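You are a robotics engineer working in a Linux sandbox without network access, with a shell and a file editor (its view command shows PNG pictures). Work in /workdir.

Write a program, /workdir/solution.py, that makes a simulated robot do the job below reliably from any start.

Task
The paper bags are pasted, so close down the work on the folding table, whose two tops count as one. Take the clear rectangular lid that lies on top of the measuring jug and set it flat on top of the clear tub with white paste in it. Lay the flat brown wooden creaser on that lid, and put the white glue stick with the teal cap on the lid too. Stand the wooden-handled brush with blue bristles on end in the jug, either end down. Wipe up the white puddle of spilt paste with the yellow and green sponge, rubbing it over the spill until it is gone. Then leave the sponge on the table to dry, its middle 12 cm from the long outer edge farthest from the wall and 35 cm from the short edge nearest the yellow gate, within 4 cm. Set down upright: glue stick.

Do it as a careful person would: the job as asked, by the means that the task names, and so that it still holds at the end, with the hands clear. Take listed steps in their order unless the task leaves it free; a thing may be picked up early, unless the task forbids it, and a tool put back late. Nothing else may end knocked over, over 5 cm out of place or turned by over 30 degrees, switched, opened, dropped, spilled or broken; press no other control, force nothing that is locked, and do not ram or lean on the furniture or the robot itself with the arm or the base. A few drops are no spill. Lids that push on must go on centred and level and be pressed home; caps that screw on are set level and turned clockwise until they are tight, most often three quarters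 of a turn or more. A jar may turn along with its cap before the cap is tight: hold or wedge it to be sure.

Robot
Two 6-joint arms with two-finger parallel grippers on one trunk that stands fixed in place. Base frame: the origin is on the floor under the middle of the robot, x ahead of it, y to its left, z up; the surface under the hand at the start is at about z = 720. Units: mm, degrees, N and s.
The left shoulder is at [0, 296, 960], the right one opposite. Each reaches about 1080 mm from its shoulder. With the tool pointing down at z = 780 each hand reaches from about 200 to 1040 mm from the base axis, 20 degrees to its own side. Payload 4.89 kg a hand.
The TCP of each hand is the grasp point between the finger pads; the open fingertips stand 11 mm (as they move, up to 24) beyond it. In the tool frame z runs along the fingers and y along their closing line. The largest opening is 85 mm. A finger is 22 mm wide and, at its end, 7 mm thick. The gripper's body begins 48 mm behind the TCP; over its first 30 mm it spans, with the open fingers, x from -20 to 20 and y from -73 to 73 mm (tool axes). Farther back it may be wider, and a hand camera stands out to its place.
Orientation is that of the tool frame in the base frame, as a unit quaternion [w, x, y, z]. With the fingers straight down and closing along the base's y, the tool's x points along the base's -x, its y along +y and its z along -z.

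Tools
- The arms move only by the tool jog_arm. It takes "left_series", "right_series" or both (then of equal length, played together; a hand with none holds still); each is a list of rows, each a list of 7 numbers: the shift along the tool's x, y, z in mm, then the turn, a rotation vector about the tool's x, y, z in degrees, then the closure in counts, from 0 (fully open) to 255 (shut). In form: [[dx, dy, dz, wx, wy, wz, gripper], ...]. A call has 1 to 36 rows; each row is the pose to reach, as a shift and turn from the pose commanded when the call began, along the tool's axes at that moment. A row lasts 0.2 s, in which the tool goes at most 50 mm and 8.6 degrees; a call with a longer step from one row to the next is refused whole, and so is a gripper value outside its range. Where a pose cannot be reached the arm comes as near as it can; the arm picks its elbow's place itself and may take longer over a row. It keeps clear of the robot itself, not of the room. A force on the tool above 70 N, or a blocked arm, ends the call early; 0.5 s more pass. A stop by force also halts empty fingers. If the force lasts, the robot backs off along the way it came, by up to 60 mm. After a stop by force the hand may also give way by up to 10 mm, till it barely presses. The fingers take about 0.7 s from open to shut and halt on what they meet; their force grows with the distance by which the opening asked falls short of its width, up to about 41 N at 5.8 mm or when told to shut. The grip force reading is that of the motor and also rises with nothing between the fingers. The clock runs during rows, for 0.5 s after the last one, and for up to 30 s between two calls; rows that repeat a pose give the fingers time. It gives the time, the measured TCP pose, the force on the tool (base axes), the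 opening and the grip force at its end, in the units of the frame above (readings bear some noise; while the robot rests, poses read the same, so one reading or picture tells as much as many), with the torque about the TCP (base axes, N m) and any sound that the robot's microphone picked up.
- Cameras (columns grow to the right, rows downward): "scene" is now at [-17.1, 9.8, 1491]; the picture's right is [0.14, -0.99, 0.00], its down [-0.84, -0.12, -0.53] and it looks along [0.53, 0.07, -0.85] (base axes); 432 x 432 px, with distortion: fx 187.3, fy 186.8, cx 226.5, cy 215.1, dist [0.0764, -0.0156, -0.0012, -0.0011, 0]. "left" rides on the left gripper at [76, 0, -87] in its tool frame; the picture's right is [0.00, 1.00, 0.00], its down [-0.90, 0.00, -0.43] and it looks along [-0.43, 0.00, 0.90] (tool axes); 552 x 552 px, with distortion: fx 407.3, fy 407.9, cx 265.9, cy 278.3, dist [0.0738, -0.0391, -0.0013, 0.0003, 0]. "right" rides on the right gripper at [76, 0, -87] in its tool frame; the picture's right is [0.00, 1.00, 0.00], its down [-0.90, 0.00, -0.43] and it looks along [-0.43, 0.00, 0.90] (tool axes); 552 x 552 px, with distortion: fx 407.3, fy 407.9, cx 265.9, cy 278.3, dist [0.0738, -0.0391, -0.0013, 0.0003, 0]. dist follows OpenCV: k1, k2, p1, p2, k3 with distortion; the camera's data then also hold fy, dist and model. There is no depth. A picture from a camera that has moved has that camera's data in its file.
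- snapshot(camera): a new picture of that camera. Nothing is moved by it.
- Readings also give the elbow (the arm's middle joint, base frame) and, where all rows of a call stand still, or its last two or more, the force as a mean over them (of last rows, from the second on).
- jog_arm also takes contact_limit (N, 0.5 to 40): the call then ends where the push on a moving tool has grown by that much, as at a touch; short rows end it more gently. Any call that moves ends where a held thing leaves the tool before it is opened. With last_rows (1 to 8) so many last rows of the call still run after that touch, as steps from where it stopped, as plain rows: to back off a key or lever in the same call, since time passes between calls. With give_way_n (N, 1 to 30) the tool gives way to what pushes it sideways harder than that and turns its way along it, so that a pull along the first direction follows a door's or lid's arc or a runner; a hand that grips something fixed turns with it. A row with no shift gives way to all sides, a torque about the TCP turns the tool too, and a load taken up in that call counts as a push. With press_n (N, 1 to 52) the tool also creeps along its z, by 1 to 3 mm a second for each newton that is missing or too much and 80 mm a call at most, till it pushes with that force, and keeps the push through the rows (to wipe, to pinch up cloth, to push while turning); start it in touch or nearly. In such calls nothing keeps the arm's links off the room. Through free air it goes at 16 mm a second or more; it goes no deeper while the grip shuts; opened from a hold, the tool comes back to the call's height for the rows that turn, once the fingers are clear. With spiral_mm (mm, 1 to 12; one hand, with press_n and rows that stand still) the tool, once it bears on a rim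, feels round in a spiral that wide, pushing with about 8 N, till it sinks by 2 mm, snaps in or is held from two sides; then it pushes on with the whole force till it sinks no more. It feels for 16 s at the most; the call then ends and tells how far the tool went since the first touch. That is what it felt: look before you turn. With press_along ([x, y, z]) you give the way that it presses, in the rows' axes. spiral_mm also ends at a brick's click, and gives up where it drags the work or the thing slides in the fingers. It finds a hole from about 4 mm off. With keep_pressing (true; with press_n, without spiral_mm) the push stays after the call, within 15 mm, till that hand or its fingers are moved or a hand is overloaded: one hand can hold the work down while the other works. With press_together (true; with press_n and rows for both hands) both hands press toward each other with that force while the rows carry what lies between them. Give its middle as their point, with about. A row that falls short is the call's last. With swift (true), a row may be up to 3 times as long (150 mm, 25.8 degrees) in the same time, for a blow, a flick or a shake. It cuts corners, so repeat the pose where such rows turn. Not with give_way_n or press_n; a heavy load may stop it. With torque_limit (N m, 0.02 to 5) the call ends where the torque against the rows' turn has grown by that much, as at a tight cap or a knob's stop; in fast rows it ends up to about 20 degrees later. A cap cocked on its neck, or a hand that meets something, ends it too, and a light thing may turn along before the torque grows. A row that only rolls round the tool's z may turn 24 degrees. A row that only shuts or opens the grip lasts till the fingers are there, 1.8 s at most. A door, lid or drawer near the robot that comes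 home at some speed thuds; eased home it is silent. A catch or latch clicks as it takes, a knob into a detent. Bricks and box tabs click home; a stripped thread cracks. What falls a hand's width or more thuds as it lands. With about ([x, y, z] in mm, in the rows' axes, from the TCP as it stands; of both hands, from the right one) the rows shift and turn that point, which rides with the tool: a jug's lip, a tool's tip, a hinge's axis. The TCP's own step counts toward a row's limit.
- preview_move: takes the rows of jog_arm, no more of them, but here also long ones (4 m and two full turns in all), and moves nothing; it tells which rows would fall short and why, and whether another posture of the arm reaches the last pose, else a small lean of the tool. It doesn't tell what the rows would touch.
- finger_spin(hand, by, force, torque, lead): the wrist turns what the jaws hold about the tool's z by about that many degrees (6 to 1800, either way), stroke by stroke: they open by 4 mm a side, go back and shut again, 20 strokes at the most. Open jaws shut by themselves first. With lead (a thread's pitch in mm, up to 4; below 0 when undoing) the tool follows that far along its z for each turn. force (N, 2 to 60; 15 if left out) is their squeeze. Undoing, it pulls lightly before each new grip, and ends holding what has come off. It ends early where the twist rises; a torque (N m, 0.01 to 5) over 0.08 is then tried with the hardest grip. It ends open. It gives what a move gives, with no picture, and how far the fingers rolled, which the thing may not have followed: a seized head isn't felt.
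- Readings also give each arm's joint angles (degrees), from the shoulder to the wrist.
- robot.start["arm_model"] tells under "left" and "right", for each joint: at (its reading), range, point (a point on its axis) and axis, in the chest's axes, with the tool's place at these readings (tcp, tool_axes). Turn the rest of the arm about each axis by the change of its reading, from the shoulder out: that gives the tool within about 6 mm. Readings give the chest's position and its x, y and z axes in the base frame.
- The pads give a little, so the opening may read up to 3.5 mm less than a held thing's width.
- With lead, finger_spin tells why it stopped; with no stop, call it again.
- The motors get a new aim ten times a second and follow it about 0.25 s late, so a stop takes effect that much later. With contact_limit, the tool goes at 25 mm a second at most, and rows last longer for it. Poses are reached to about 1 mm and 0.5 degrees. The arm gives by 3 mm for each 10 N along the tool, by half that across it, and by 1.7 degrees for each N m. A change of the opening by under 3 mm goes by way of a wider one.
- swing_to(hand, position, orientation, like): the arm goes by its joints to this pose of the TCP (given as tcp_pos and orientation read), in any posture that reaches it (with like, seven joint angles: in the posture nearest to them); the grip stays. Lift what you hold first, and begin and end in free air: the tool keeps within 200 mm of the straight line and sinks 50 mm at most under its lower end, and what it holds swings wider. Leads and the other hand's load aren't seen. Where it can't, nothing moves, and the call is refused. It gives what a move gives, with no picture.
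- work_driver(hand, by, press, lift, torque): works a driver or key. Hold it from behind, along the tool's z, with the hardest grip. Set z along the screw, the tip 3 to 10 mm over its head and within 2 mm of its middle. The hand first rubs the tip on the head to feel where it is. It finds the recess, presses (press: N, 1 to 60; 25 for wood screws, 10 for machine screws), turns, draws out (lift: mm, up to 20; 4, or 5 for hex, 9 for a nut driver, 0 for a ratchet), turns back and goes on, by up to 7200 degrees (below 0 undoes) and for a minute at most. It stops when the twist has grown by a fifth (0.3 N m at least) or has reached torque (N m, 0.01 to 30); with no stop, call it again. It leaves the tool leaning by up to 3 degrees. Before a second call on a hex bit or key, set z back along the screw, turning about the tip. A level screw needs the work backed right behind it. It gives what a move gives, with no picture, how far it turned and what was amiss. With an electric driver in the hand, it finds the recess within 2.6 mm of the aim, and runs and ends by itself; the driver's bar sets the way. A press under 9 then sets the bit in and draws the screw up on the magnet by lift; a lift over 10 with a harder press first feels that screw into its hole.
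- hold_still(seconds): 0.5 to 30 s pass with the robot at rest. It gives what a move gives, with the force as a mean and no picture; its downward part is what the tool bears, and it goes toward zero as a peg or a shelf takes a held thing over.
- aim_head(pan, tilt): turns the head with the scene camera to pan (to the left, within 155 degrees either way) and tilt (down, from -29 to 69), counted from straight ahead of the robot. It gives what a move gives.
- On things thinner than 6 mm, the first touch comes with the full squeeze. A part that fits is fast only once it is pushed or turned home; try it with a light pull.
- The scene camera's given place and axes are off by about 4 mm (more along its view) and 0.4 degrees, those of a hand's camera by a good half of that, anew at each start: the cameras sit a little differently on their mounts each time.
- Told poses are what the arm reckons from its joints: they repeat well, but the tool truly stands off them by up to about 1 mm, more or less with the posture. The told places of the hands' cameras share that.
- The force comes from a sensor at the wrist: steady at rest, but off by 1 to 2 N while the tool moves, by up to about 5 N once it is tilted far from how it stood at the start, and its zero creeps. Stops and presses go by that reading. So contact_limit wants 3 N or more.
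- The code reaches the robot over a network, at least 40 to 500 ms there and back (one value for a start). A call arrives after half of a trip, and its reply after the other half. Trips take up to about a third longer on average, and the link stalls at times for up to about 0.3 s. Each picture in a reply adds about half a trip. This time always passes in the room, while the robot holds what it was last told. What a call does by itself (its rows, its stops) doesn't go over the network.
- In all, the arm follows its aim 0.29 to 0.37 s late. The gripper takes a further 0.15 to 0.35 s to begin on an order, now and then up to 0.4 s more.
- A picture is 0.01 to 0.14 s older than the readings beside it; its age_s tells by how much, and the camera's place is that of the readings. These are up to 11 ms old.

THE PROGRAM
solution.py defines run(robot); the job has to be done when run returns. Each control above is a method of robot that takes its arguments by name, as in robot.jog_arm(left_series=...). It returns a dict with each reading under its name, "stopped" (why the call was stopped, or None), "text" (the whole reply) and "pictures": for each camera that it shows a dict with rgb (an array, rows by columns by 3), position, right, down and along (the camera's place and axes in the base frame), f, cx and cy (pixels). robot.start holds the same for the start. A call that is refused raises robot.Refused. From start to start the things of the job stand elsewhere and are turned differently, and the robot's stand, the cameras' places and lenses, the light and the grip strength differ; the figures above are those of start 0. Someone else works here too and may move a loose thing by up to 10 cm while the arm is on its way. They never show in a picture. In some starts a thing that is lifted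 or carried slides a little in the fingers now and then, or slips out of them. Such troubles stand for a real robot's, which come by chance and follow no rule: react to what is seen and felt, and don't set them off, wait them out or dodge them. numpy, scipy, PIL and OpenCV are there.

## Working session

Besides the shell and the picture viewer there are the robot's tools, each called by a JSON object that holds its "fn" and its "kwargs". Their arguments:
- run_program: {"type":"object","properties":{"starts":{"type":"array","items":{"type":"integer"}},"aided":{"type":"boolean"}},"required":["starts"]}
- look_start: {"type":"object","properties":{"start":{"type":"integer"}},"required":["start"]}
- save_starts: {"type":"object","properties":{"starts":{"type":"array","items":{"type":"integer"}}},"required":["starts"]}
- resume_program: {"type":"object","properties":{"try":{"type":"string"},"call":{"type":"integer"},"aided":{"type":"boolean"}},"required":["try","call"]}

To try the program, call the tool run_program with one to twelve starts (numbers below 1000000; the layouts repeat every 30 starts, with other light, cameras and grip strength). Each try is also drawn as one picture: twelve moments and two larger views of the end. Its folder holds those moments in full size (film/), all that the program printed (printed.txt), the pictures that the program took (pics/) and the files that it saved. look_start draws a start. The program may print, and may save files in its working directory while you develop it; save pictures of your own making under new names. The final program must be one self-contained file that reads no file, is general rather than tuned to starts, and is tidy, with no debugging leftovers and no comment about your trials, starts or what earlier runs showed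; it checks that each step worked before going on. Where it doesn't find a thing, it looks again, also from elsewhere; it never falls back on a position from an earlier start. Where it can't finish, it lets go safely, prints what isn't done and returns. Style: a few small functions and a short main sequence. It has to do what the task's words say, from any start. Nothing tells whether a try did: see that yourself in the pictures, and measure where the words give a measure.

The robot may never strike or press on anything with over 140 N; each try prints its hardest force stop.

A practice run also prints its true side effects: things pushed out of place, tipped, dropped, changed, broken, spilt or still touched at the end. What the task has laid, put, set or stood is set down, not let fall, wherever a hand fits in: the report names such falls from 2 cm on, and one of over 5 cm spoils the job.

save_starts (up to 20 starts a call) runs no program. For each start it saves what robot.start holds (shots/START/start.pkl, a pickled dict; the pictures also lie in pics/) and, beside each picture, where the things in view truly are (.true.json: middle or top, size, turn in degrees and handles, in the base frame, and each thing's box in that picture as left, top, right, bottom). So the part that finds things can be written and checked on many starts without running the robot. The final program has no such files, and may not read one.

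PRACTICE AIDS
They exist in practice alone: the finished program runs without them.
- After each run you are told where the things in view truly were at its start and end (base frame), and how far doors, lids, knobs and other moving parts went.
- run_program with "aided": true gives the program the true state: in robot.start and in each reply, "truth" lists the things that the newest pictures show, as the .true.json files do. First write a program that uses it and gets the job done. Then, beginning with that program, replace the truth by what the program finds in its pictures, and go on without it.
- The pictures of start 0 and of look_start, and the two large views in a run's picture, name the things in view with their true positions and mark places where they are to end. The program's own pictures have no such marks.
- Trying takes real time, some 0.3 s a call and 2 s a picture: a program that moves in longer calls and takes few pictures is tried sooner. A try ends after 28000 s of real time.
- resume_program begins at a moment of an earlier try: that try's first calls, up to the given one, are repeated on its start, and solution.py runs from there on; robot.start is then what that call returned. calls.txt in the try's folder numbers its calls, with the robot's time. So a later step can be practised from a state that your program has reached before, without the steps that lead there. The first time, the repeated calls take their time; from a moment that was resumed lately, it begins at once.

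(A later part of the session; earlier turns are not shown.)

View /workdir/dev/a.png

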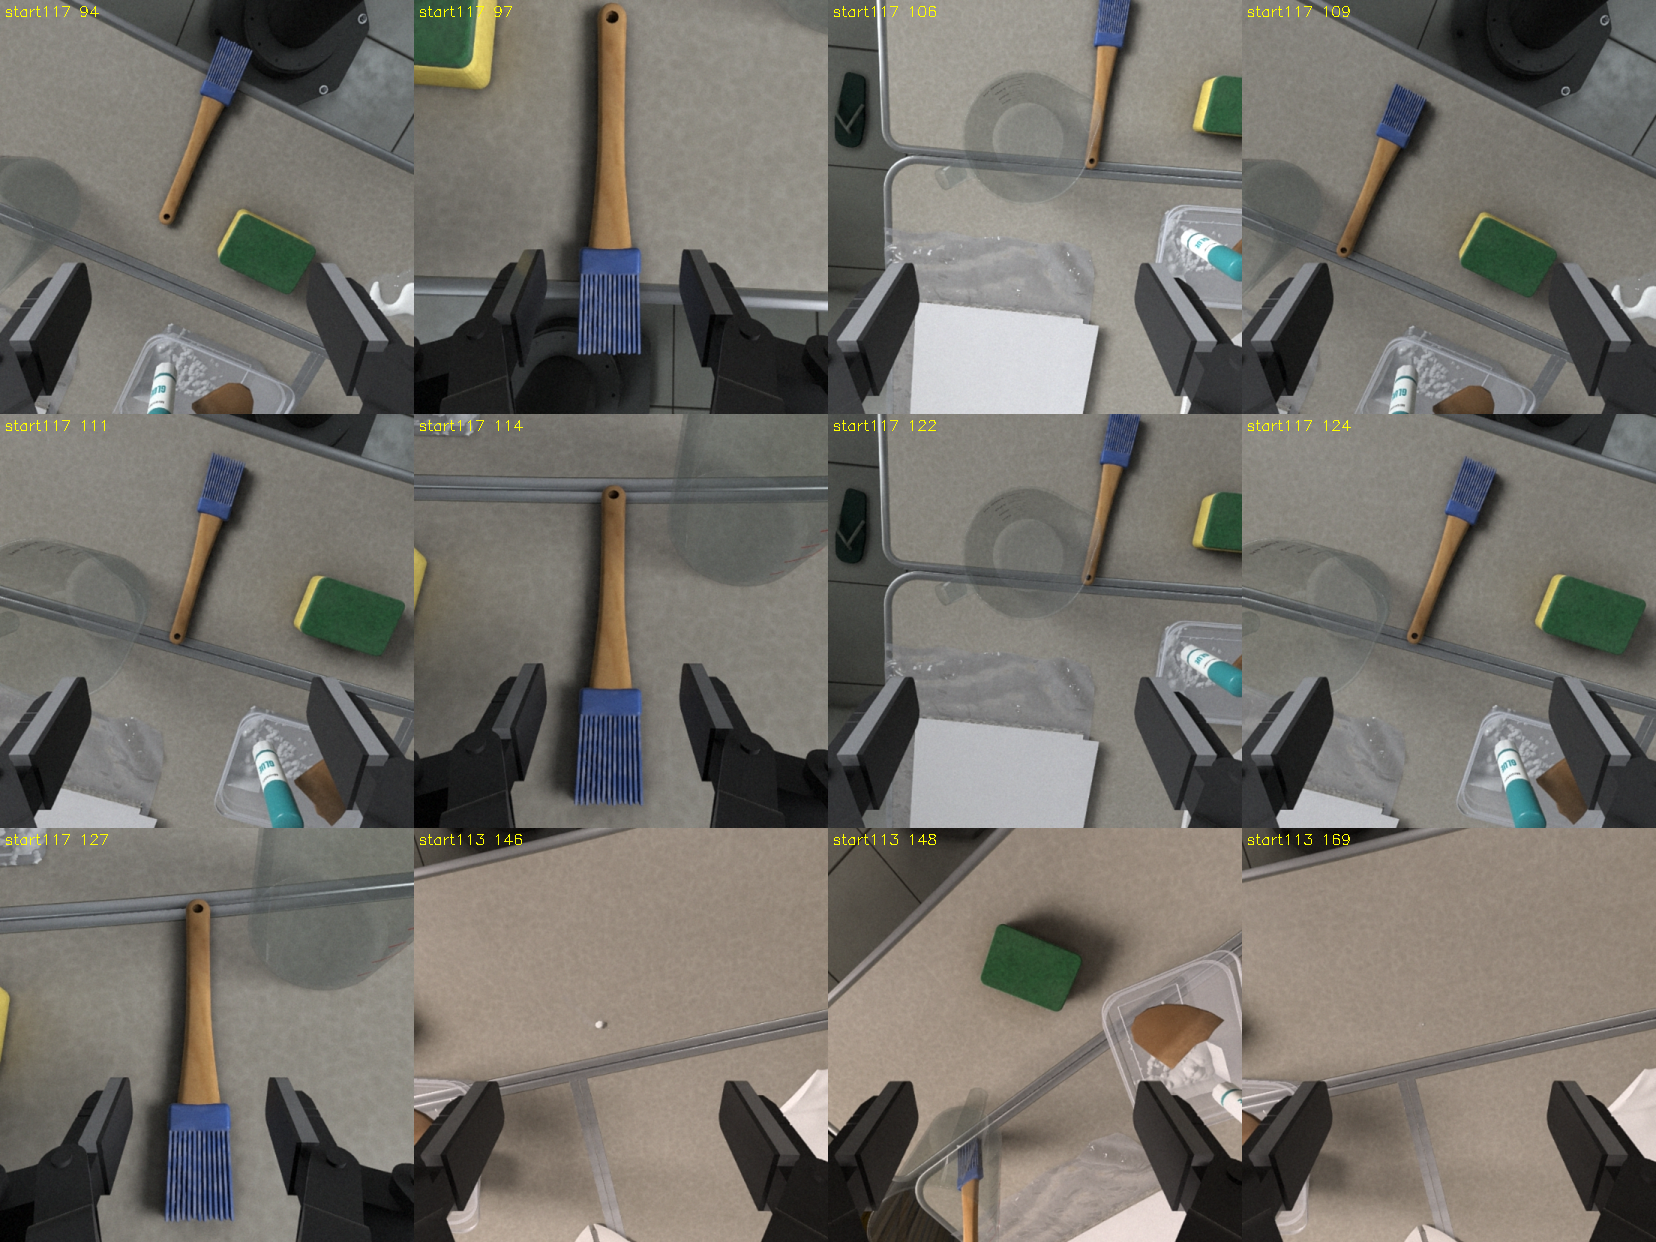

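```bash
cd /workdir && cp dev/sol_v12.py solution.py && cmp dev/sol.py dev/sol_v12.py && wc -l solution.py && ls runs | tail -20
```

```text
1176 solution.py
039_start108
039_start97
039_start98
039_start99
040_start109
040_start110
040_start111
040_start112
040_start113
040_start114
040_start115
040_start116
040_start117
040_start118
040_start119
040_start120
041_start118
042_start118
043_start118
044_start118
```

```bash
cd /workdir && sed -n 1,420p solution.py
```

```text
"""Closes down the paper-bag work: lid on the tub, creaser and glue stick on the lid, brush in the jug,
spill wiped up, sponge laid out to dry.

Lengths are in mm and angles in degrees. A point in plan is a complex number x + iy. A pose is
[x, y, z, yaw, pitch]. A hand's own frame has z toward the wrist and y along the closing line, so at
yaw 0 and pitch 0 it points down, and pitch swings its fingers forward.
"""
from collections import defaultdict, namedtuple
from copy import copy
from dataclasses import dataclass, replace
from functools import partial
from itertools import cycle, product, takewhile

import cv2
import numpy as np
from scipy import fft, ndimage, optimize
from scipy.spatial.transform import Rotation

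TABLE = 720.0
TUB_RIM = TABLE + 53
LID_FLOOR = TUB_RIM + 3.5
JUG_FLOOR = TABLE + 4
JUG_RIM = TABLE + 145
PAPER_TOP = TABLE + 130
FREE_AIR = TABLE + 255
TABLE_SIZE = 854 + 1200j
SEAM = 250
DRYING_SPOT = 120 + 350j
CAMERA = np.array([-76.0, 0.0, 87.0])
STATIONS = (470 - 320j, 620 - 320j, 660 - 50j, 470 - 50j, 480 + 250j, 700 + 280j)
DROP = 25
TRIES = 8


class Mishap(Exception):
    """Something went wrong that another try may mend."""


class Stuck(Exception):
    """Something went wrong that another try will not mend."""


# Geometry

def unit(angle):
    return np.exp(1j * np.radians(angle))


def wrap(angle, period=360):
    return (angle + period / 2) % period - period / 2


def flat(points):
    return points[..., 0] + 1j * points[..., 1]


def solid(xy, z):
    xy, z = np.broadcast_arrays(xy, z)
    return np.stack([xy.real, xy.imag, z], -1)


def pose_at(xy, z, yaw=0.0, pitch=0.0):
    return np.array([xy.real, xy.imag, z, yaw, pitch], float)


def raised(pose, height):
    return pose + [0, 0, height, 0, 0]


def axes(pose):
    a, b = unit(pose[3:])
    return np.array([[a.real * b.real, -a.imag, -a.real * b.imag],
                     [a.imag * b.real, a.real, -a.imag * b.imag],
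                     [b.imag, 0, b.real]])


def placed(pose, points):
    """Takes points from the frame of a pose into the base frame."""
    return pose[:3] + np.asarray(points) @ axes(pose).T


def anchored(point, target):
    """The pose, turned like the target, whose own point lies at the target."""
    return np.r_[placed(target, -np.asarray(point)), target[3:]]


def within(pose, xy):
    """Takes points in plan into the frame of a level pose."""
    return (xy - flat(pose)) / unit(pose[3])


def alike(a, b):
    """Whether two hand poses bring the fingers to the same place."""
    return np.linalg.norm(np.r_[(a - b)[:3], wrap((a - b)[3:], 180)]) < 9


def stepped(start, poses, step):
    """The poses along straight lines from a start through given ones, in steps that fit a row."""
    path = [start]
    for pose in poses:
        change = pose - path[-1]
        count = np.ceil(max(np.linalg.norm(change[:3]) / step, np.hypot(*change[3:]) / 7.5, 1))
        path += list(np.linspace(path[-1], pose, int(count) + 1)[1:])
    return path[1:]


def resampled(ring, step):
    ring = np.r_[ring, ring[0]]
    run = np.r_[0, np.cumsum(abs(np.diff(ring)))]
    return np.interp(np.arange(0, run[-1], step), run, ring)


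def rounded(length, width, radius, step=2.0):
    turn = unit(np.arange(90.5, 450))
    corners = (length / 2 - radius) * np.sign(turn.real) + 1j * (width / 2 - radius) * np.sign(turn.imag)
    return resampled(corners + radius * turn, step)


def cornered(length, width, radius):
    """A rounded rectangle whose points lie four times as close in the corners as on the sides."""
    ring = rounded(length, width, radius, 1)
    in_corner = (abs(ring.real) > length / 2 - radius) & (abs(ring.imag) > width / 2 - radius)
    return ring[in_corner | (np.arange(len(ring)) % 4 == 0)]


def circle(radius, step=2.0):
    return rounded(2 * radius, 2 * radius, radius, step)


def spiral(radius):
    """Points, 7 mm apart, that wind out from the origin in four turns and back in two."""
    turns = np.linspace(0, 6, 300)
    return resampled(radius * np.interp(turns, [0, 4, 6], [0, 1, 0]) * unit(360 * turns), 7)


def spread(patch):
    return abs(patch - patch.mean()).max()


def prism(outline, *heights):
    return np.vstack([solid(outline, z) for z in heights])


def tip(opening):
    """How far the fingertips stand beyond the TCP."""
    return np.sqrt(57.15 ** 2 - (opening / 2 - 6.4) ** 2) - 33.1


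def hand_boxes(opening):
    """Opposite corners of each finger's pad and knuckle, then of the palm, the wrist and the camera."""
    y, z = opening / 2, -tip(opening)
    finger = np.array([[[-12, y, z], [12, y + 9, z + 38]], [[-20, y, z + 38], [20, y + 30, 60]]])
    body = [[[-20, -70, 48], [20, 70, 78]], [[-45, -50, 78], [45, 50, 250]], [[-100, -25, 65], [-40, 25, 115]]]
    return np.concatenate([finger, finger * [1, -1, 1], body])


def clearance(cloud, pose, boxes):
    """How far a cloud of points keeps from boxes that ride with a pose; below 0 it reaches into them."""
    local = ((cloud - pose[:3]) @ axes(pose))[:, None]
    return (abs(local - boxes.mean(1)) - np.ptp(boxes, axis=1) / 2).max(2).min(initial=np.inf)


# The things

Goal = namedtuple("Goal", "host spots level yaws", defaults=[range(0, 360, 30)])
Grip = namedtuple("Grip", "pose cost")
Ring = namedtuple("Ring", "line height shine step", defaults=(0, None))
Sighting = namedtuple("Sighting", "score form pose")


@dataclass(eq=False)
class Form:
    """One way in which a thing can rest, in its own frame, whose origin is on what carries it."""
    outline: np.ndarray
    height: float
    levels: tuple = (TABLE,)     # heights at which it may rest
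    yaws: range = range(0, 360, 2)
    rings: tuple = ()            # a colourless thing is known by these ...
    quality: float = 0.45        # ... if they stand out this well
    hues: tuple = ()             # a coloured thing is known by these ranges of hue ...
    marks: np.ndarray = None     # ... on a body with these corners ...
    tolerance: float = 3.5       # ... that fits this closely ...
    pale: tuple = None           # ... and perhaps has a white spot here
    grips: tuple = ()
    width: float = 0.0           # between the pads while it is held
    opening: float = 85.0
    soft: bool = False
    thin: bool = False           # is taken with the fingertips down on what it lies on
    goal: Goal = None
    foot: tuple = None           # the end to stand it on, if it is to be turned up
    reverse: "Form" = None       # the same turned end for end, if either end may be down
    aside: "Form" = None         # the same taken from above, to be laid where a leaning hand gets at it


def grips(width, spots, depth, yaws, pitches, cost=0):
    """Hand poses whose pads, shut to a width, close on a spot with their lowest corner at a depth."""
    found = []
    for spot, yaw, pitch in product(spots, yaws, pitches):
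        lean = unit(pitch).imag
        tips = pose_at(spot + 12 * lean * unit(yaw), depth + 11 * abs(lean), yaw, pitch)
        found.append(Grip(anchored([0, 0, -tip(width)], tips), cost + abs(pitch - pitches[0]) * 4))
    return found


def with_aside(form, spots, depth):
    from_above = grips(form.width, spots, depth, (0, 180), (0, 20), cost=1900)
    along_front = Goal("table", 130 + 1j * np.arange(200, 900, 100), TABLE, (90, 270))
    return replace(form, aside=replace(form, grips=from_above, goal=along_front, foot=None))


def table_form():
    """The right-hand end of the front top, with its rail; the origin is 125 + 150i from the outer corner."""
    rails = [rounded(SEAM - 2 * inset, 1200 - 2 * inset, 42 - inset, 3) + 450j for inset in (0, 11)]
    return Form(None, 0, yaws=range(-12, 13), rings=[Ring(rail[rail.imag < 150], 0) for rail in rails], quality=0.4)


def lid_form():
    by_rim = (grips(2.4, [65j, -65j], 3.8, (0, 180), (0,))
              + grips(2.4, [45 + 65j, 45 - 65j, -45 + 65j, -45 - 65j], 3.8, (0, 180), (0,), cost=200)
              + grips(2.4, [90, -90], 3.8, (90, 270), (0,), cost=300))
    return Form(rounded(183, 133, 22, 10), 7, (JUG_RIM, TUB_RIM, TABLE), range(0, 180, 3),
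                rings=[Ring(cornered(181.5, 132, 21), 6.5, 0.5)], quality=0.43,
                grips=by_rim, width=2.4, opening=26, thin=True, goal=Goal("tub", [0], TUB_RIM, (0, 180)))


def creaser_form(side):
    outline = np.array([-24 + 33j, 4 + 34j, 26 + 33j, 37 + 25j, 42 + 13j,
                        38 - 1j, 28 - 15j, 13 - 24j, -10 - 33j, -26 - 35j])
    outline = outline.real + 1j * side * outline.imag
    across = grips(67, [-15 - 1j * side], 0.5, (0, 180), (0, 10, -10, 20, -20))
    return Form(outline, 9, (TABLE, LID_FLOOR), hues=[(303, 335)], marks=prism(outline * 0.96, 0, 6),
                grips=across, width=67, thin=True, goal=Goal("lid", [27, -27], LID_FLOOR))


def glue_forms():
    ring, spots = circle(11.5, 6), [54, -54, 36, -36, 54 + 25j, 54 - 25j, -54 + 25j, -54 - 25j]
    lying_cap = np.vstack([np.c_[np.full(len(ring), x), ring.real, ring.imag + 12.5] for x in (9, 47)])
    common = dict(levels=(TABLE, LID_FLOOR), hues=[(158, 190)], width=25, goal=Goal("lid", spots, LID_FLOOR))
    standing = Form(circle(12.5, 8), 97, yaws=range(1), marks=prism(ring, 58, 95),
                    grips=grips(25, [0], 59, range(0, 360, 15), (0, 15, 30)), opening=55, **common)
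    lying = Form(rounded(97, 25, 1, 8), 25, marks=lying_cap, pale=(-15, 0, 20), foot=(-48.5, 0, 12.5),
                 grips=grips(25, [26], 2, (0,), (-45, -35)), opening=46, **common)
    return [standing, with_aside(lying, [0, 28, -28], 3)]


def brush_form():
    outline = np.array([103 + 7j, -50 + 17j, -103 + 17j, -103 - 17j, -50 - 17j, 103 - 7j])
    by_handle = grips(17, [82], 1, (0,), (-30, -15, -45)) + grips(17, [66], 1, (0,), (-30, -15, -45), cost=80)
    by_ferrule = grips(35, [54], 1, (0,), (-45, -30), cost=250)
    common = dict(height=11, hues=[(95, 140), (292, 325)], thin=True, foot=(-103, 0, 5.5),
                  goal=Goal("jug", [0], JUG_FLOOR, range(0, 360, 15)))
    form = Form(outline, levels=(TABLE, JUG_RIM), marks=prism(outline, 2, 9), tolerance=7, grips=by_handle, width=17,
                opening=44, reverse=Form(-outline, grips=by_ferrule, width=35, opening=56, **common), **common)
    return with_aside(form, [20, 60], 1)


def sponge_form(width, height):
    outline, squeezed = rounded(96, width, 10, 8), 0.73 * width
    return Form(outline, height, yaws=range(0, 180, 2), hues=[(192, 288)], marks=prism(outline, 4, height),
                grips=grips(squeezed, [0], height - 22, (0, 180), (0,)), width=squeezed, soft=True,
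                goal=Goal("table", [DRYING_SPOT], TABLE))


FORMS = {
    "table": [table_form()],
    "tub": [Form(rounded(172, 127, 29, 10), 53, yaws=range(0, 180, 3), rings=[Ring(rounded(172, 127, 29), 53, 0.5)])],
    "lid": [lid_form()],
    "jug": [Form(circle(63, 10), 145, yaws=range(1), quality=0.27,
                 rings=[Ring(circle(60.5), 145, step=(350, -350, 0)), Ring(circle(48.5), 2, step=(-20, -20, -20))])],
    "creaser": [creaser_form(1), creaser_form(-1)],
    "glue stick": glue_forms(),
    "brush": [brush_form()],
    "sponge": [sponge_form(66, 35), sponge_form(36, 65)],
    "spill": [Form(circle(45, 10), 1)],
}
JUG_MOUTH = circle(61, 8)
JUG_HANDLE = circle(100, 15)
LEDGES = {"tub": TUB_RIM, "sponge": TABLE + 32}


def cloud(sighting):
    """Points that fill the room a thing takes up, down to the table."""
    ring = resampled(sighting.form.outline, 12)
    top = placed(sighting.pose, solid(np.r_[ring, ring[::2] / 2, 0], sighting.form.height))
    points = np.vstack([top - [0, 0, depth] for depth in range(0, 225, 25)])
    return points[points[:, 2] > TABLE]


def slopes(host, top):
    """Yields the planes in which a lid may lean on a thing, as poses on its top edge whose x runs uphill."""
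    for yaw, span in product(range(0, 360, 15), (260, 170, 135, 112)):
        reach = (host.form.outline * unit(host.pose[3] - yaw)).real.min()
        yield pose_at(flat(host.pose) + reach * unit(yaw), top, yaw, np.degrees(np.arcsin((top - TABLE) / span)))


# Seeing

class View:
    """A picture from a hand's camera, tied to the room."""

    def __init__(self, picture, screens, shift):
        self.eye = picture["position"] + shift
        self.axes = np.array([picture[key] for key in ("right", "down", "along")], float)
        self.lens = np.array([[picture["f"], 0, picture["cx"]], [0, picture["fy"], picture["cy"]], [0, 0, 1]])
        self.distortion = np.asarray(picture["dist"], float)
        self.tone = np.log(cv2.GaussianBlur(picture["rgb"].astype(np.float32), (0, 0), 0.6) + 8)
        red, green, blue = np.moveaxis(self.tone, 2, 0)
        tint, lit = red - green + 1j * (blue - green), green >= np.median(green)
        tint -= np.median(tint.real[lit]) + 1j * np.median(tint.imag[lit])
        self.hue = np.where((abs(tint) > 0.19) & (green > 3.3), np.angle(tint, deg=True) % 360, 0)
        hidden = np.pad(np.zeros(np.subtract(green.shape, 2), np.uint8), 1, constant_values=1)
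        for corners in screens:
            cv2.fillConvexPoly(hidden, cv2.convexHull(self.pixels(corners).astype(np.int32)), 1)
        self.tone[hidden > 0] = np.nan
        self.cut = ndimage.binary_dilation(hidden, iterations=4)

    def in_frame(self, pose):
        """The same view, tied to the frame of a pose."""
        view = copy(self)
        view.eye, view.axes = (self.eye - pose[:3]) @ axes(pose), self.axes @ axes(pose)
        return view

    def pixels(self, points):
        local = (points - self.eye) @ self.axes.T
        x, y = np.moveaxis(np.clip(local[..., :2] / np.maximum(local[..., 2:], 1e-3), -1.2, 1.2), -1, 0)
        k1, k2, p1, p2, k3 = self.distortion
        r = np.minimum(x * x + y * y, 1.3)
        gain = 1 + r * (k1 + r * (k2 + r * k3))
        bent = [x * gain + 2 * p1 * x * y + p2 * (r + 2 * x * x), y * gain + p1 * (r + 2 * y * y) + 2 * p2 * x * y]
        return (np.stack(bent, -1) * np.diag(self.lens)[:2] + self.lens[:2, 2]).astype(np.float32)

    def cast(self, pixels, z):
        """Where the rays through pixels meet a level."""
        straight = cv2.undistortPoints(np.asarray(pixels, float).reshape(-1, 1, 2), self.lens, self.distortion)[:, 0]
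        rays = np.c_[straight, np.ones(len(straight))] @ self.axes
        return flat(self.eye) + flat(rays) * (z - self.eye[2]) / np.minimum(rays[:, 2], -0.05)

    def tones(self, xy, z):
        """Log colours of a 2-D array of points on a level; NaN where they are out of sight."""
        return cv2.remap(self.tone, self.pixels(solid(xy, z)), None, cv2.INTER_LINEAR, borderValue=(np.nan,) * 3)

    def blobs(self, hues):
        """The borders of the patches that have these hues, as pixels."""
        mask = np.any([(self.hue > low) & (self.hue < high) for low, high in hues], 0)
        mask = ndimage.binary_opening(ndimage.binary_closing(mask, iterations=2))
        borders = cv2.findContours(mask.astype(np.uint8), cv2.RETR_EXTERNAL, cv2.CHAIN_APPROX_NONE)[0]
        return [border[:, 0] for border in borders if len(border) > 40]


def grid(centre, half, step=1):
    steps = np.arange(-half, half, step)
    return centre + steps[:, None] + 1j * steps


def line_field(tones, shine):
    """For each point, how clearly a line runs through it (0 to 1), at twice the angle of its normal."""
    tones = cv2.GaussianBlur(tones, (0, 0), 0.8)
    field, power = 0, 1
    for channel in (tones.mean(2) / 0.01, (tones[..., 2] - tones[..., 0]) / 0.006):
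        dx, dy = np.nan_to_num(np.gradient(channel))
        field, power = field + (dx + 1j * dy) ** 2, power + dx ** 2 + dy ** 2
    edge = ndimage.gaussian_filter(field, 1) / ndimage.gaussian_filter(power, 1)
    xx, xy, yy = [ndimage.gaussian_filter(tones[..., 2], 1.3, (2 - k, k), truncate=3) for k in range(3)]
    ridge = np.nan_to_num((yy - xx - 2j * xy) * (xx + yy < 0) / 0.01)
    field = (1 - shine) * edge + shine * ridge / np.sqrt(1 + abs(ridge) ** 2)
    return np.where(np.isnan(tones[..., 0]), np.nan, field)


def step_field(tones, mix):
    """For each point, how clearly a mix of the colours takes a faint step there (0 to 1), and which way is up."""
    dx, dy = np.gradient(cv2.GaussianBlur(tones @ np.float32(mix), (0, 0), 1.8))
    return (dx + 1j * dy) * (2 / (1 + dx ** 2 + dy ** 2))


def ring_layer(view, ring, points, level):
    """The field in which a ring shows, its line, and what the field should be along that line."""
    tones, normals = view.tones(points, level + ring.height), -1j * np.exp(1j * np.angle(np.gradient(ring.line)))
    if ring.step:
        return step_field(tones, ring.step), ring.line, normals
    return line_field(tones, ring.shine), ring.line, normals ** 2


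def ring_votes(field, ring, normals, yaws):
    """How well a ring fits a field at every yaw and every second point."""
    spectrum = fft.fft2(ndimage.gaussian_filter(np.nan_to_num(field), 1.2)[::2, ::2].astype(np.complex64))
    votes = []
    for turn in unit(yaws):
        stamp, at = np.zeros_like(spectrum), np.round(ring * turn / 2)
        np.add.at(stamp, (at.real.astype(int), at.imag.astype(int)), normals * turn ** 2)
        votes.append(fft.ifft2(spectrum * fft.fft2(stamp).conj()).real)
    return np.array(votes)


def match_rings(view, form, level, centre, radius, yaws, share):
    """Yields sightings of a colourless thing, scored by the weaker half of its lines."""
    half = 2 * fft.next_fast_len(int(radius + max(abs(ring.line).max() for ring in form.rings)) // 2 + 4)
    layers = [ring_layer(view, ring, grid(centre, half), level) for ring in form.rings]
    votes, shifts = sum(ring_votes(*layer, yaws) for layer in layers), grid(0, half, 2)
    best = votes.max(0) * (abs(shifts) <= radius)
    peaks = np.argwhere((best == ndimage.maximum_filter(best, 5)) & (best > 0))

    def support(fit):
        turn, size, parts = unit(fit[2]), 1 + 0.025 * np.tanh(fit[3] / 3), []
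        for field, ring, normals in layers:
            at = ring * turn * size + flat(fit) + half * (1 + 1j)
            parts.append((ndimage.map_coordinates(field, [at.real, at.imag], order=1) / (normals * turn ** 2)).real)
        return np.concatenate(parts)

    for i, j in peaks[np.argsort(-best[tuple(peaks.T)])[:4]]:
        fit = np.array([shifts[i, j].real, shifts[i, j].imag, yaws[votes[:, i, j].argmax()], 0.0])
        fit = max(fit + np.array(list(product((-1.5, 0, 1.5), repeat=4))), key=lambda q: np.nansum(support(q)))
        options = dict(initial_simplex=np.vstack([fit, fit + np.eye(4)]), xatol=0.1, fatol=0.2)
        fit = optimize.minimize(lambda q: -np.nansum(support(q)), fit, method="Nelder-Mead", options=options).x
        along = support(fit)
        shown = along[~np.isnan(along)]
        if len(shown) > share * len(along):
            weaker = np.sort(ndimage.uniform_filter1d(shown, 15, mode="wrap"))[:len(shown) // 2]
            yield Sighting(weaker.clip(0).mean() / form.quality, form, pose_at(centre + flat(fit), level, fit[2]))
```

```bash
cd /workdir && sed -n 420,800p solution.py
```

```text
def match_blobs(view, form, level, yaws, share):
    """Yields sightings of a coloured thing, scored by how well its shadow fits a patch in all directions."""
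    ways, turns, eye = unit(np.arange(0, 360, 10)), unit(yaws)[:, None], flat(view.eye)
    zoom = (view.eye[2] - level) / (view.eye[2] - level - form.marks[:, 2])
    for blob in view.blobs(form.hues):
        border = view.cast(blob, level)
        extents = (border[:, None] / ways).real
        whole = ~view.cut[blob[:, 1], blob[:, 0]][extents.argmax(0)]
        if whole.mean() < share:
            continue
        centres = np.full(turns.shape, border.mean())
        for _ in range(8):
            shadow = eye + (centres + turns * flat(form.marks) - eye) * zoom
            excess = extents.max(0) - (shadow[..., None] / ways).real.max(1)
            excess = np.where(whole, excess, np.maximum(excess, 0))
            centres += 2 * (excess * ways).mean(1, keepdims=True) / zoom.mean()
        error = np.sqrt((excess ** 2).sum(1) / whole.sum())
        if form.pale:
            spot = view.tones(centres + turns * form.pale[0], level + form.pale[2])[:, 0, 2]
            error += 2 * np.nan_to_num(np.fmax.reduce(spot) - spot, nan=1)
        best = error.argmin()
        yield Sighting(form.tolerance / error[best], form, pose_at(centres[best, 0], level, yaws[best]))


def sightings(view, form, level, centre, radius, yaws, share):
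    """Good matches of a form near a point, of which at least a share is in sight."""
    yaws = np.array(yaws, float)
    found = (match_rings(view, form, level, centre, radius, yaws, share) if form.rings
             else match_blobs(view, form, level, yaws, share))
    return [s for s in found if s.score > 1 and abs(flat(s.pose) - centre) <= radius]


def floor_shows(view, table):
    """Whether it is darker beyond both edges of a supposed outer corner than on the table."""
    lines = np.linspace([-60 - 90j, -90 - 170j, -145 - 90j], [-60 + 250j, 250 - 170j, -145 + 250j], 35).T
    top, *beyond = view.tones(flat(placed(table, solid(lines, 0))), TABLE)[..., 0]
    return all((tones < np.nanmedian(top) - 0.3).sum() > 8 for tones in beyond)


def white_patches(view, points, usable):
    """Yields the patches on a grid of points of the table that are much lighter than it, and if each is whole."""
    blue = np.where(usable, view.tones(points, TABLE)[..., 2], np.nan)
    if np.isnan(blue).all():
        return
    labels, count = ndimage.label(ndimage.binary_opening(blue > np.nanpercentile(blue, 35) + 0.25))
    cut = set(labels[ndimage.binary_dilation(np.isnan(blue), iterations=2)])
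    for label in range(1, count + 1):
        yield points[labels == label], label not in cut


# Moving

class Arm:
    """One arm, moved by poses in the base frame."""

    def __init__(self, robot, side):
        self.robot, self.side, self.readings = robot, side, dict(robot.start)
        self.sign = 1 if side == "left" else -1
        self.base = 60 + 420j * self.sign
        self.rest = pose_at(420 + 460j * self.sign, 1080)
        self.opening = 85.0
        self.load = None
        self.camera_shift = np.zeros(3)

    def read(self, name):
        return self.readings[f"{self.side}_{name}"]

    def frame(self):
        return Rotation.from_quat(np.roll(self.read("orientation"), -1)).as_matrix()

    def pose(self):
        frame, joints = self.frame(), self.read("joint angles")
        yaw = np.angle(flat(frame[:, 1]) / 1j, deg=True)
        pitch = np.degrees(np.arctan2((flat(frame[:, 2]) / unit(yaw)).real, -frame[2, 2]))
        wound = self.sign * (joints[6] - joints[0])
        return np.array([*self.read("tcp_pos"), wound + wrap(yaw - wound), pitch])

    def azimuth(self, xy):
        """The direction of the upright plane in which the arm bends to bring its wrist to a point."""
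        away = xy - self.base
        return np.angle(away, deg=True) + self.sign * np.degrees(np.arcsin(134 / max(abs(away), 134)))

    def wound(self, pose):
        """The same pose, with the yaw at which the wrist is least twisted."""
        azimuth = self.azimuth(flat(placed(pose, [0, 0, 242])))
        return np.r_[pose[:3], azimuth + wrap(pose[3] - azimuth), pose[4]]

    def spare_reach(self, pose):
        """How far the arm is from being fully stretched or fully folded."""
        wrist = placed(pose, [0, 0, 242])
        heading = unit(self.azimuth(flat(wrist)))
        link = np.cross(solid(1j * heading, 0), axes(pose)[:, 2])
        end = wrist - 100 * link / np.linalg.norm(link)
        stretch = np.hypot(((flat(end) - self.base) / heading).real, end[2] - 960)
        return min(811 - stretch, stretch - 170)

    def slack(self, pose):
        """About how far a pose is inside the reach, the wrist's twist and the room left by trunk and other arm."""
        wrist = flat(placed(pose, [0, 0, 242]))
        apart = min(max(xy.real - 580, self.sign * xy.imag + 200) for xy in (wrist, flat(pose)))
        return min(self.spare_reach(pose), 2 * (168 - abs(pose[3] - self.azimuth(wrist))), abs(wrist) - 215, apart)

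    def in_reach(self, pose):
        """The pose, shifted toward the shoulder or away from it if it is out of reach."""
        outward = unit(self.azimuth(flat(pose)))
        shifted = (pose + pose_at(outward * distance, 0) for distance in sorted(range(-250, 150, 2), key=abs))
        return next((p for p in shifted if self.spare_reach(p) > 0), pose)

    def jog(self, rows, **options):
        counts = int(round(255 * (1 - self.opening / 85)))
        series = [[*map(float, row), counts] for row in rows]
        self.readings.update(self.robot.jog_arm(**{f"{self.side}_series": series}, **options))
        return self.readings["stopped"]

    def move(self, *poses, step=45, **options):
        """Follows straight lines through poses and tells why it stopped early, if it did."""
        path = [self.in_reach(pose) for pose in stepped(self.pose(), poses, step)]
        path = stepped(self.pose(), path + path[-1:], step + 2)
        while path:
            here, frame = self.pose(), self.frame()
            part = path[:1] + list(takewhile(lambda p: np.hypot(*(p[3:] - here[3:])) < 170, path[1:36]))
            turns = Rotation.from_matrix([frame.T @ axes(p) * [-1, 1, -1] for p in part]).as_rotvec(degrees=True)
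            stopped = self.jog(np.c_[(np.array(part)[:, :3] - here[:3]) @ frame, turns], **options)
            if self.load and self.is_empty():
                raise Mishap(f"the {self.load.name} slipped out of the fingers")
            if stopped:
                return stopped
            path = path[len(part):]

    def go(self, *poses, step=45):
        """Moves through free air and makes sure of arriving, as far as the arm reaches."""
        if self.move(*poses, step=step) or np.linalg.norm(self.pose() - self.in_reach(poses[-1])) > 10:
            raise Mishap("the arm did not get where it was sent")

    def travel(self, pose):
        """Goes to a pose by way of the free air above all the things."""
        above = [raised(p, max(0, FREE_AIR - p[2])) for p in (self.pose(), pose)]
        if np.linalg.norm(self.pose() - pose) > 9:
            self.go(*above, pose, step=30 if self.load else 45)

    def feel_down(self, pose, beyond):
        """Sinks to a pose and slowly on beyond it; tells how far above the pose it met something, or None."""
        way = [raised(pose, height) for height in np.arange(7, -beyond - 0.1, -1.4)]
        return self.pose()[2] - pose[2] if self.move(*way, contact_limit=4) else None

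    def set_opening(self, opening):
        self.opening = opening
        self.jog(np.zeros((2, 6)))

    def is_empty(self):
        return self.read("width") < 1.2 or self.read("grip_force") < (1.5 if self.opening else 8)

    def take(self, form, pose):
        """Sinks around a thing and shuts the fingers; tells whether they hold it as they should."""
        growth = (tip(form.width) - tip(form.opening)) * unit(pose[4]).real + 0.4
        met = self.feel_down(raised(pose, -growth), 5) if form.thin else self.feel_down(pose, 0)
        if met is not None:
            if met > 8 or not form.thin:
                return False
            self.move(raised(self.pose(), growth))
        self.set_opening(form.width if form.soft else 0)
        return not self.is_empty() and abs(self.read("width") - form.width) < min(0.6 * form.width, 9)

    def back_off(self, opening):
        self.load = None
        self.set_opening(opening)
        self.go(anchored([0, 0, -50], self.pose()), step=25)

    def view(self):
        picture = self.robot.snapshot(camera=self.side)["pictures"][self.side]
        corners = [list(product(*box.T)) for box in hand_boxes(self.read("width"))[:4]]
        screens = list(placed(self.pose(), np.reshape(corners, (2, -1, 3))))
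        if self.load and self.load.form.hues:
            form = self.load.form
            screens.append(placed(held(self.pose(), self.load.grip), prism(form.outline * 1.1, 0, form.height)))
        return View(picture, screens, axes(self.pose()) @ self.camera_shift)

    def viewpoint(self, xy, height, yaw=None):
        """A pose with the camera at a height over a point, or as nearly over it as the arm reaches."""
        options = [(0, yaw)] if yaw is not None else []
        for lean, yaw in options + [(lean, self.azimuth(xy)) for lean in range(0, 50, 6)]:
            eye = xy - (height - TABLE) * np.tan(np.radians(lean)) * unit(yaw)
            pose = self.wound(anchored(CAMERA, pose_at(eye, height, yaw, lean - 13)))
            if self.slack(pose) > 10:
                break
        return pose

    def park(self):
        self.opening = 85.0
        self.travel(self.rest)


Load = namedtuple("Load", "name form grip source")
Plan = namedtuple("Plan", "cost arm load pose")


def holding(thing, grip):
    """The pose of a hand that has this grip on a thing."""
    return np.r_[placed(thing, grip.pose[:3]), thing[3:] + grip.pose[3:]]


def held(hand, grip):
    """The pose of a thing on which a hand has this grip."""
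    return anchored(grip.pose[:3], np.r_[hand[:3], hand[3:] - grip.pose[3:]])


class Bench:
    """What is known of the table and the things on it, and the ways to look at them."""

    def __init__(self, robot):
        self.robot = robot
        self.arms = [Arm(robot, "left"), Arm(robot, "right")]
        self.arm = self.arms[1]
        self.seen = {}
        self.paper = np.empty((0, 3))
        self.stains = []
        self.shifts = cycle((0, 70 - 70j, -60 + 80j))
        self.aim, self.misses = np.zeros(5), []

    def place_of(self, name):
        if name not in self.seen:
            raise Stuck(f"the {name} was not found")
        return self.seen[name].pose

    def corner(self):
        """The table's outer corner on the robot's side and toward the gate, which is on its right."""
        return anchored([125, 150, 0], self.place_of("table"))

    def on_table(self, xy, margin=0):
        away = within(self.corner(), xy) - TABLE_SIZE / 2
        return (abs(away.real) < TABLE_SIZE.real / 2 - margin) & (abs(away.imag) < TABLE_SIZE.imag / 2 - margin)

    def over(self, name, xy, margin=0):
        """Whether points lie within the outline of a thing, grown by a margin."""
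        if name not in self.seen:
            return np.zeros(np.shape(xy), bool)
        away, outline = within(self.place_of(name), xy), self.seen[name].form.outline
        return (abs(away.real) < outline.real.max() + margin) & (abs(away.imag) < outline.imag.max() + margin)

    def plausible(self, name, pose, view):
        if name == "table":
            return floor_shows(view, pose)
        if pose[2] in (TUB_RIM, LID_FLOOR):
            return self.over("tub", flat(pose))
        if (name, pose[2]) == ("brush", JUG_RIM):
            return self.over("jug", flat(pose))
        inside_tub = self.over("tub", flat(pose), {"lid": -40, "jug": 40}.get(name, -np.inf))
        return self.on_table(flat(pose), -20) and not inside_tub

    def nearest(self, xy):
        return self.arms[int(xy.imag < 0)]

    def use(self, arm):
        """Makes room for one arm by parking the other."""
        self.arms[arm is self.arms[0]].park()
        self.arm = arm

    def look(self, arm, xy, height, yaw=None):
        """A view from over a point, or from a little aside of it where a load would hide it."""
        self.use(arm)
        pose = arm.viewpoint(xy, max(height, FREE_AIR + 105), yaw)
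        if arm.load:
            pose = anchored([0, -90 * arm.sign, 0], pose)
        else:
            arm.opening = 85.0
        arm.travel(pose)
        return arm.view()

    def spot(self, name, views, levels=None):
        """Looks for a thing in views and keeps the best sighting; tells whether there was one."""
        found = []
        for view, form in product(views, FORMS[name]):
            for level in levels or form.levels:
                depth = view.eye[2] - level - form.height
                centre = view.cast([view.lens[0, 2], 250], level + form.height)[0]
                radius = depth * (0.62 if form.rings else 2)
                matches = sightings(view, form, level, centre, radius, form.yaws, 0.6 if self.arm.load else 0.85)
                found += [s for s in matches if self.plausible(name, s.pose, view)]
        return self.keep_best(name, found)

    def keep_best(self, name, found):
        if found:
            self.seen[name] = best = max(found, key=lambda s: s.score)
            if name == "lid" and best.pose[2] == JUG_RIM and not self.over("jug", flat(best.pose)):
                self.seen["jug"] = Sighting(1, FORMS["jug"][0], pose_at(flat(best.pose), TABLE))
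        return bool(found)

    def survey(self):
        """Views from high over all the table, from other places each time."""
        shift = next(self.shifts)
        return [self.look(self.nearest(xy), xy + shift, TABLE + 560) for xy in STATIONS]

    def take_stock(self):
        """Looks for the table, the things on it, the piles of paper and the spill."""
        views = self.survey()
        if "table" in self.seen or self.spot("table", views):
            for name in ("tub", "lid", "creaser", "glue stick", "brush", "sponge"):
                if name not in self.seen:
                    self.spot(name, views, FORMS[name][0].levels[:1])
            self.spot_white(views)

    def spot_white(self, views):
        """Big white patches are paper; the roundest small one away from the tub is the spill."""
        puddles = []
        for view in views:
            points = grid(flat(view.eye), 450, 3)
            for patch, whole in white_patches(view, points, self.on_table(points, 15)):
                area = 9 * len(patch)
                if area > 15000:
                    self.paper = np.vstack([self.paper, prism(patch[::29], PAPER_TOP, PAPER_TOP - 50, PAPER_TOP - 100)])
                elif whole and 2500 < area < 9000 and not self.over("tub", patch.mean(), 20):
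                    roundness = area / (2 * spread(patch)) ** 2
                    puddles.append(Sighting(roundness / 0.35, FORMS["spill"][0], pose_at(patch.mean(), TABLE)))
        self.keep_best("spill", [puddle for puddle in puddles if puddle.score > 1])

    def close_up(self, name, arm, yaw):
        """A view from straight over the thing that shows it, or None."""
        for _ in range(3):
            before = self.place_of(name)
            view = self.look(arm, flat(before), before[2] + self.seen[name].form.height + 290, yaw)
            if not self.spot(name, [view]):
                return None
            if abs(flat(self.place_of(name) - before)) < 40:
                break
        return view

    def find(self, name, arm=None, yaw=None):
        """Measures a thing's place from close by; if it is not there, looks from higher up, then all over."""
        xy = flat(self.place_of(name))
        arm = arm or (self.arm if self.arm.slack(pose_at(xy, FREE_AIR + 100)) > 50 else self.nearest(xy))
        view = self.close_up(name, arm, yaw)
        if not view and self.spot(name, [self.look(arm, xy, TABLE + 540)]):
            view = self.close_up(name, arm, yaw)
        if not view and not arm.load and self.spot(name, self.survey()):
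            view = self.close_up(name, self.nearest(flat(self.place_of(name))), yaw)
        if not view:
            raise Mishap(f"the {name} was not found")
        return view

    def true_camera(self, arm, name):
        """Finds how far a camera sits off its told place by looking at a thing from opposite sides."""
        places, turns = [], []
        for yaw in arm.azimuth(flat(self.place_of(name))) + np.array([-90, 90]):
            self.find(name, arm, yaw)
            places.append(flat(self.place_of(name)))
            turns.append(unit(self.arm.pose()[3]))
        if self.arm is arm and abs(turns[0] - turns[1]) > 1.5 and abs(places[0] - places[1]) < 16:
            arm.camera_shift -= solid((places[0] - places[1]) / (turns[0] - turns[1]), 0)

    def still_there(self, name, view):
        _, form, pose = self.seen[name]
        return bool(sightings(view, form, pose[2], flat(pose), 9, [pose[3]], 0.25))

    def leaning_lid(self):
        """The lid's middle, turned uphill and at the height of its ledge, if a slope fits it best; else None."""
        xy, form, middle = flat(self.place_of("lid")), FORMS["lid"][0], None
        view = self.look(self.nearest(xy), xy, TABLE + 540)
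        best = self.seen["lid"].score if self.spot("lid", [view]) else 0
        near = [name for name in LEDGES if self.over(name, xy, 200)]
        for slope in (slope for name in near for slope in slopes(self.seen[name], LEDGES[name])):
            for score, _, pose in sightings(view.in_frame(slope), form, 0, -50, 100, form.yaws, 0.85):
                place = pose_at(flat(placed(slope, pose[:3])), TABLE, slope[3])
                if score > best and self.plausible("lid", place, view):
                    best, middle = score, raised(place, slope[2] - TABLE)
        return middle

    def find_stains(self):
        """Finds the patches of paste that are around the spill's place, on its side of the seam."""
        spill = flat(self.place_of("spill"))
        view, points = self.look(self.nearest(spill), spill, TABLE), grid(spill, 130)
        beyond = within(self.corner(), points).real - SEAM
        usable = self.on_table(points, 20) & (beyond * np.sign(beyond.mean()) > 18) & ~self.over("tub", points, 25)
        self.stains = [patch for patch, _ in white_patches(view, points, usable) if len(patch) > DROP]


class Handler(Bench):
    """Plans how to take and set down the things, and does it."""

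    def around(self, name, ring=None):
        """A ring of points, or else its own outline, laid around a thing; no points if it has not been seen."""
```

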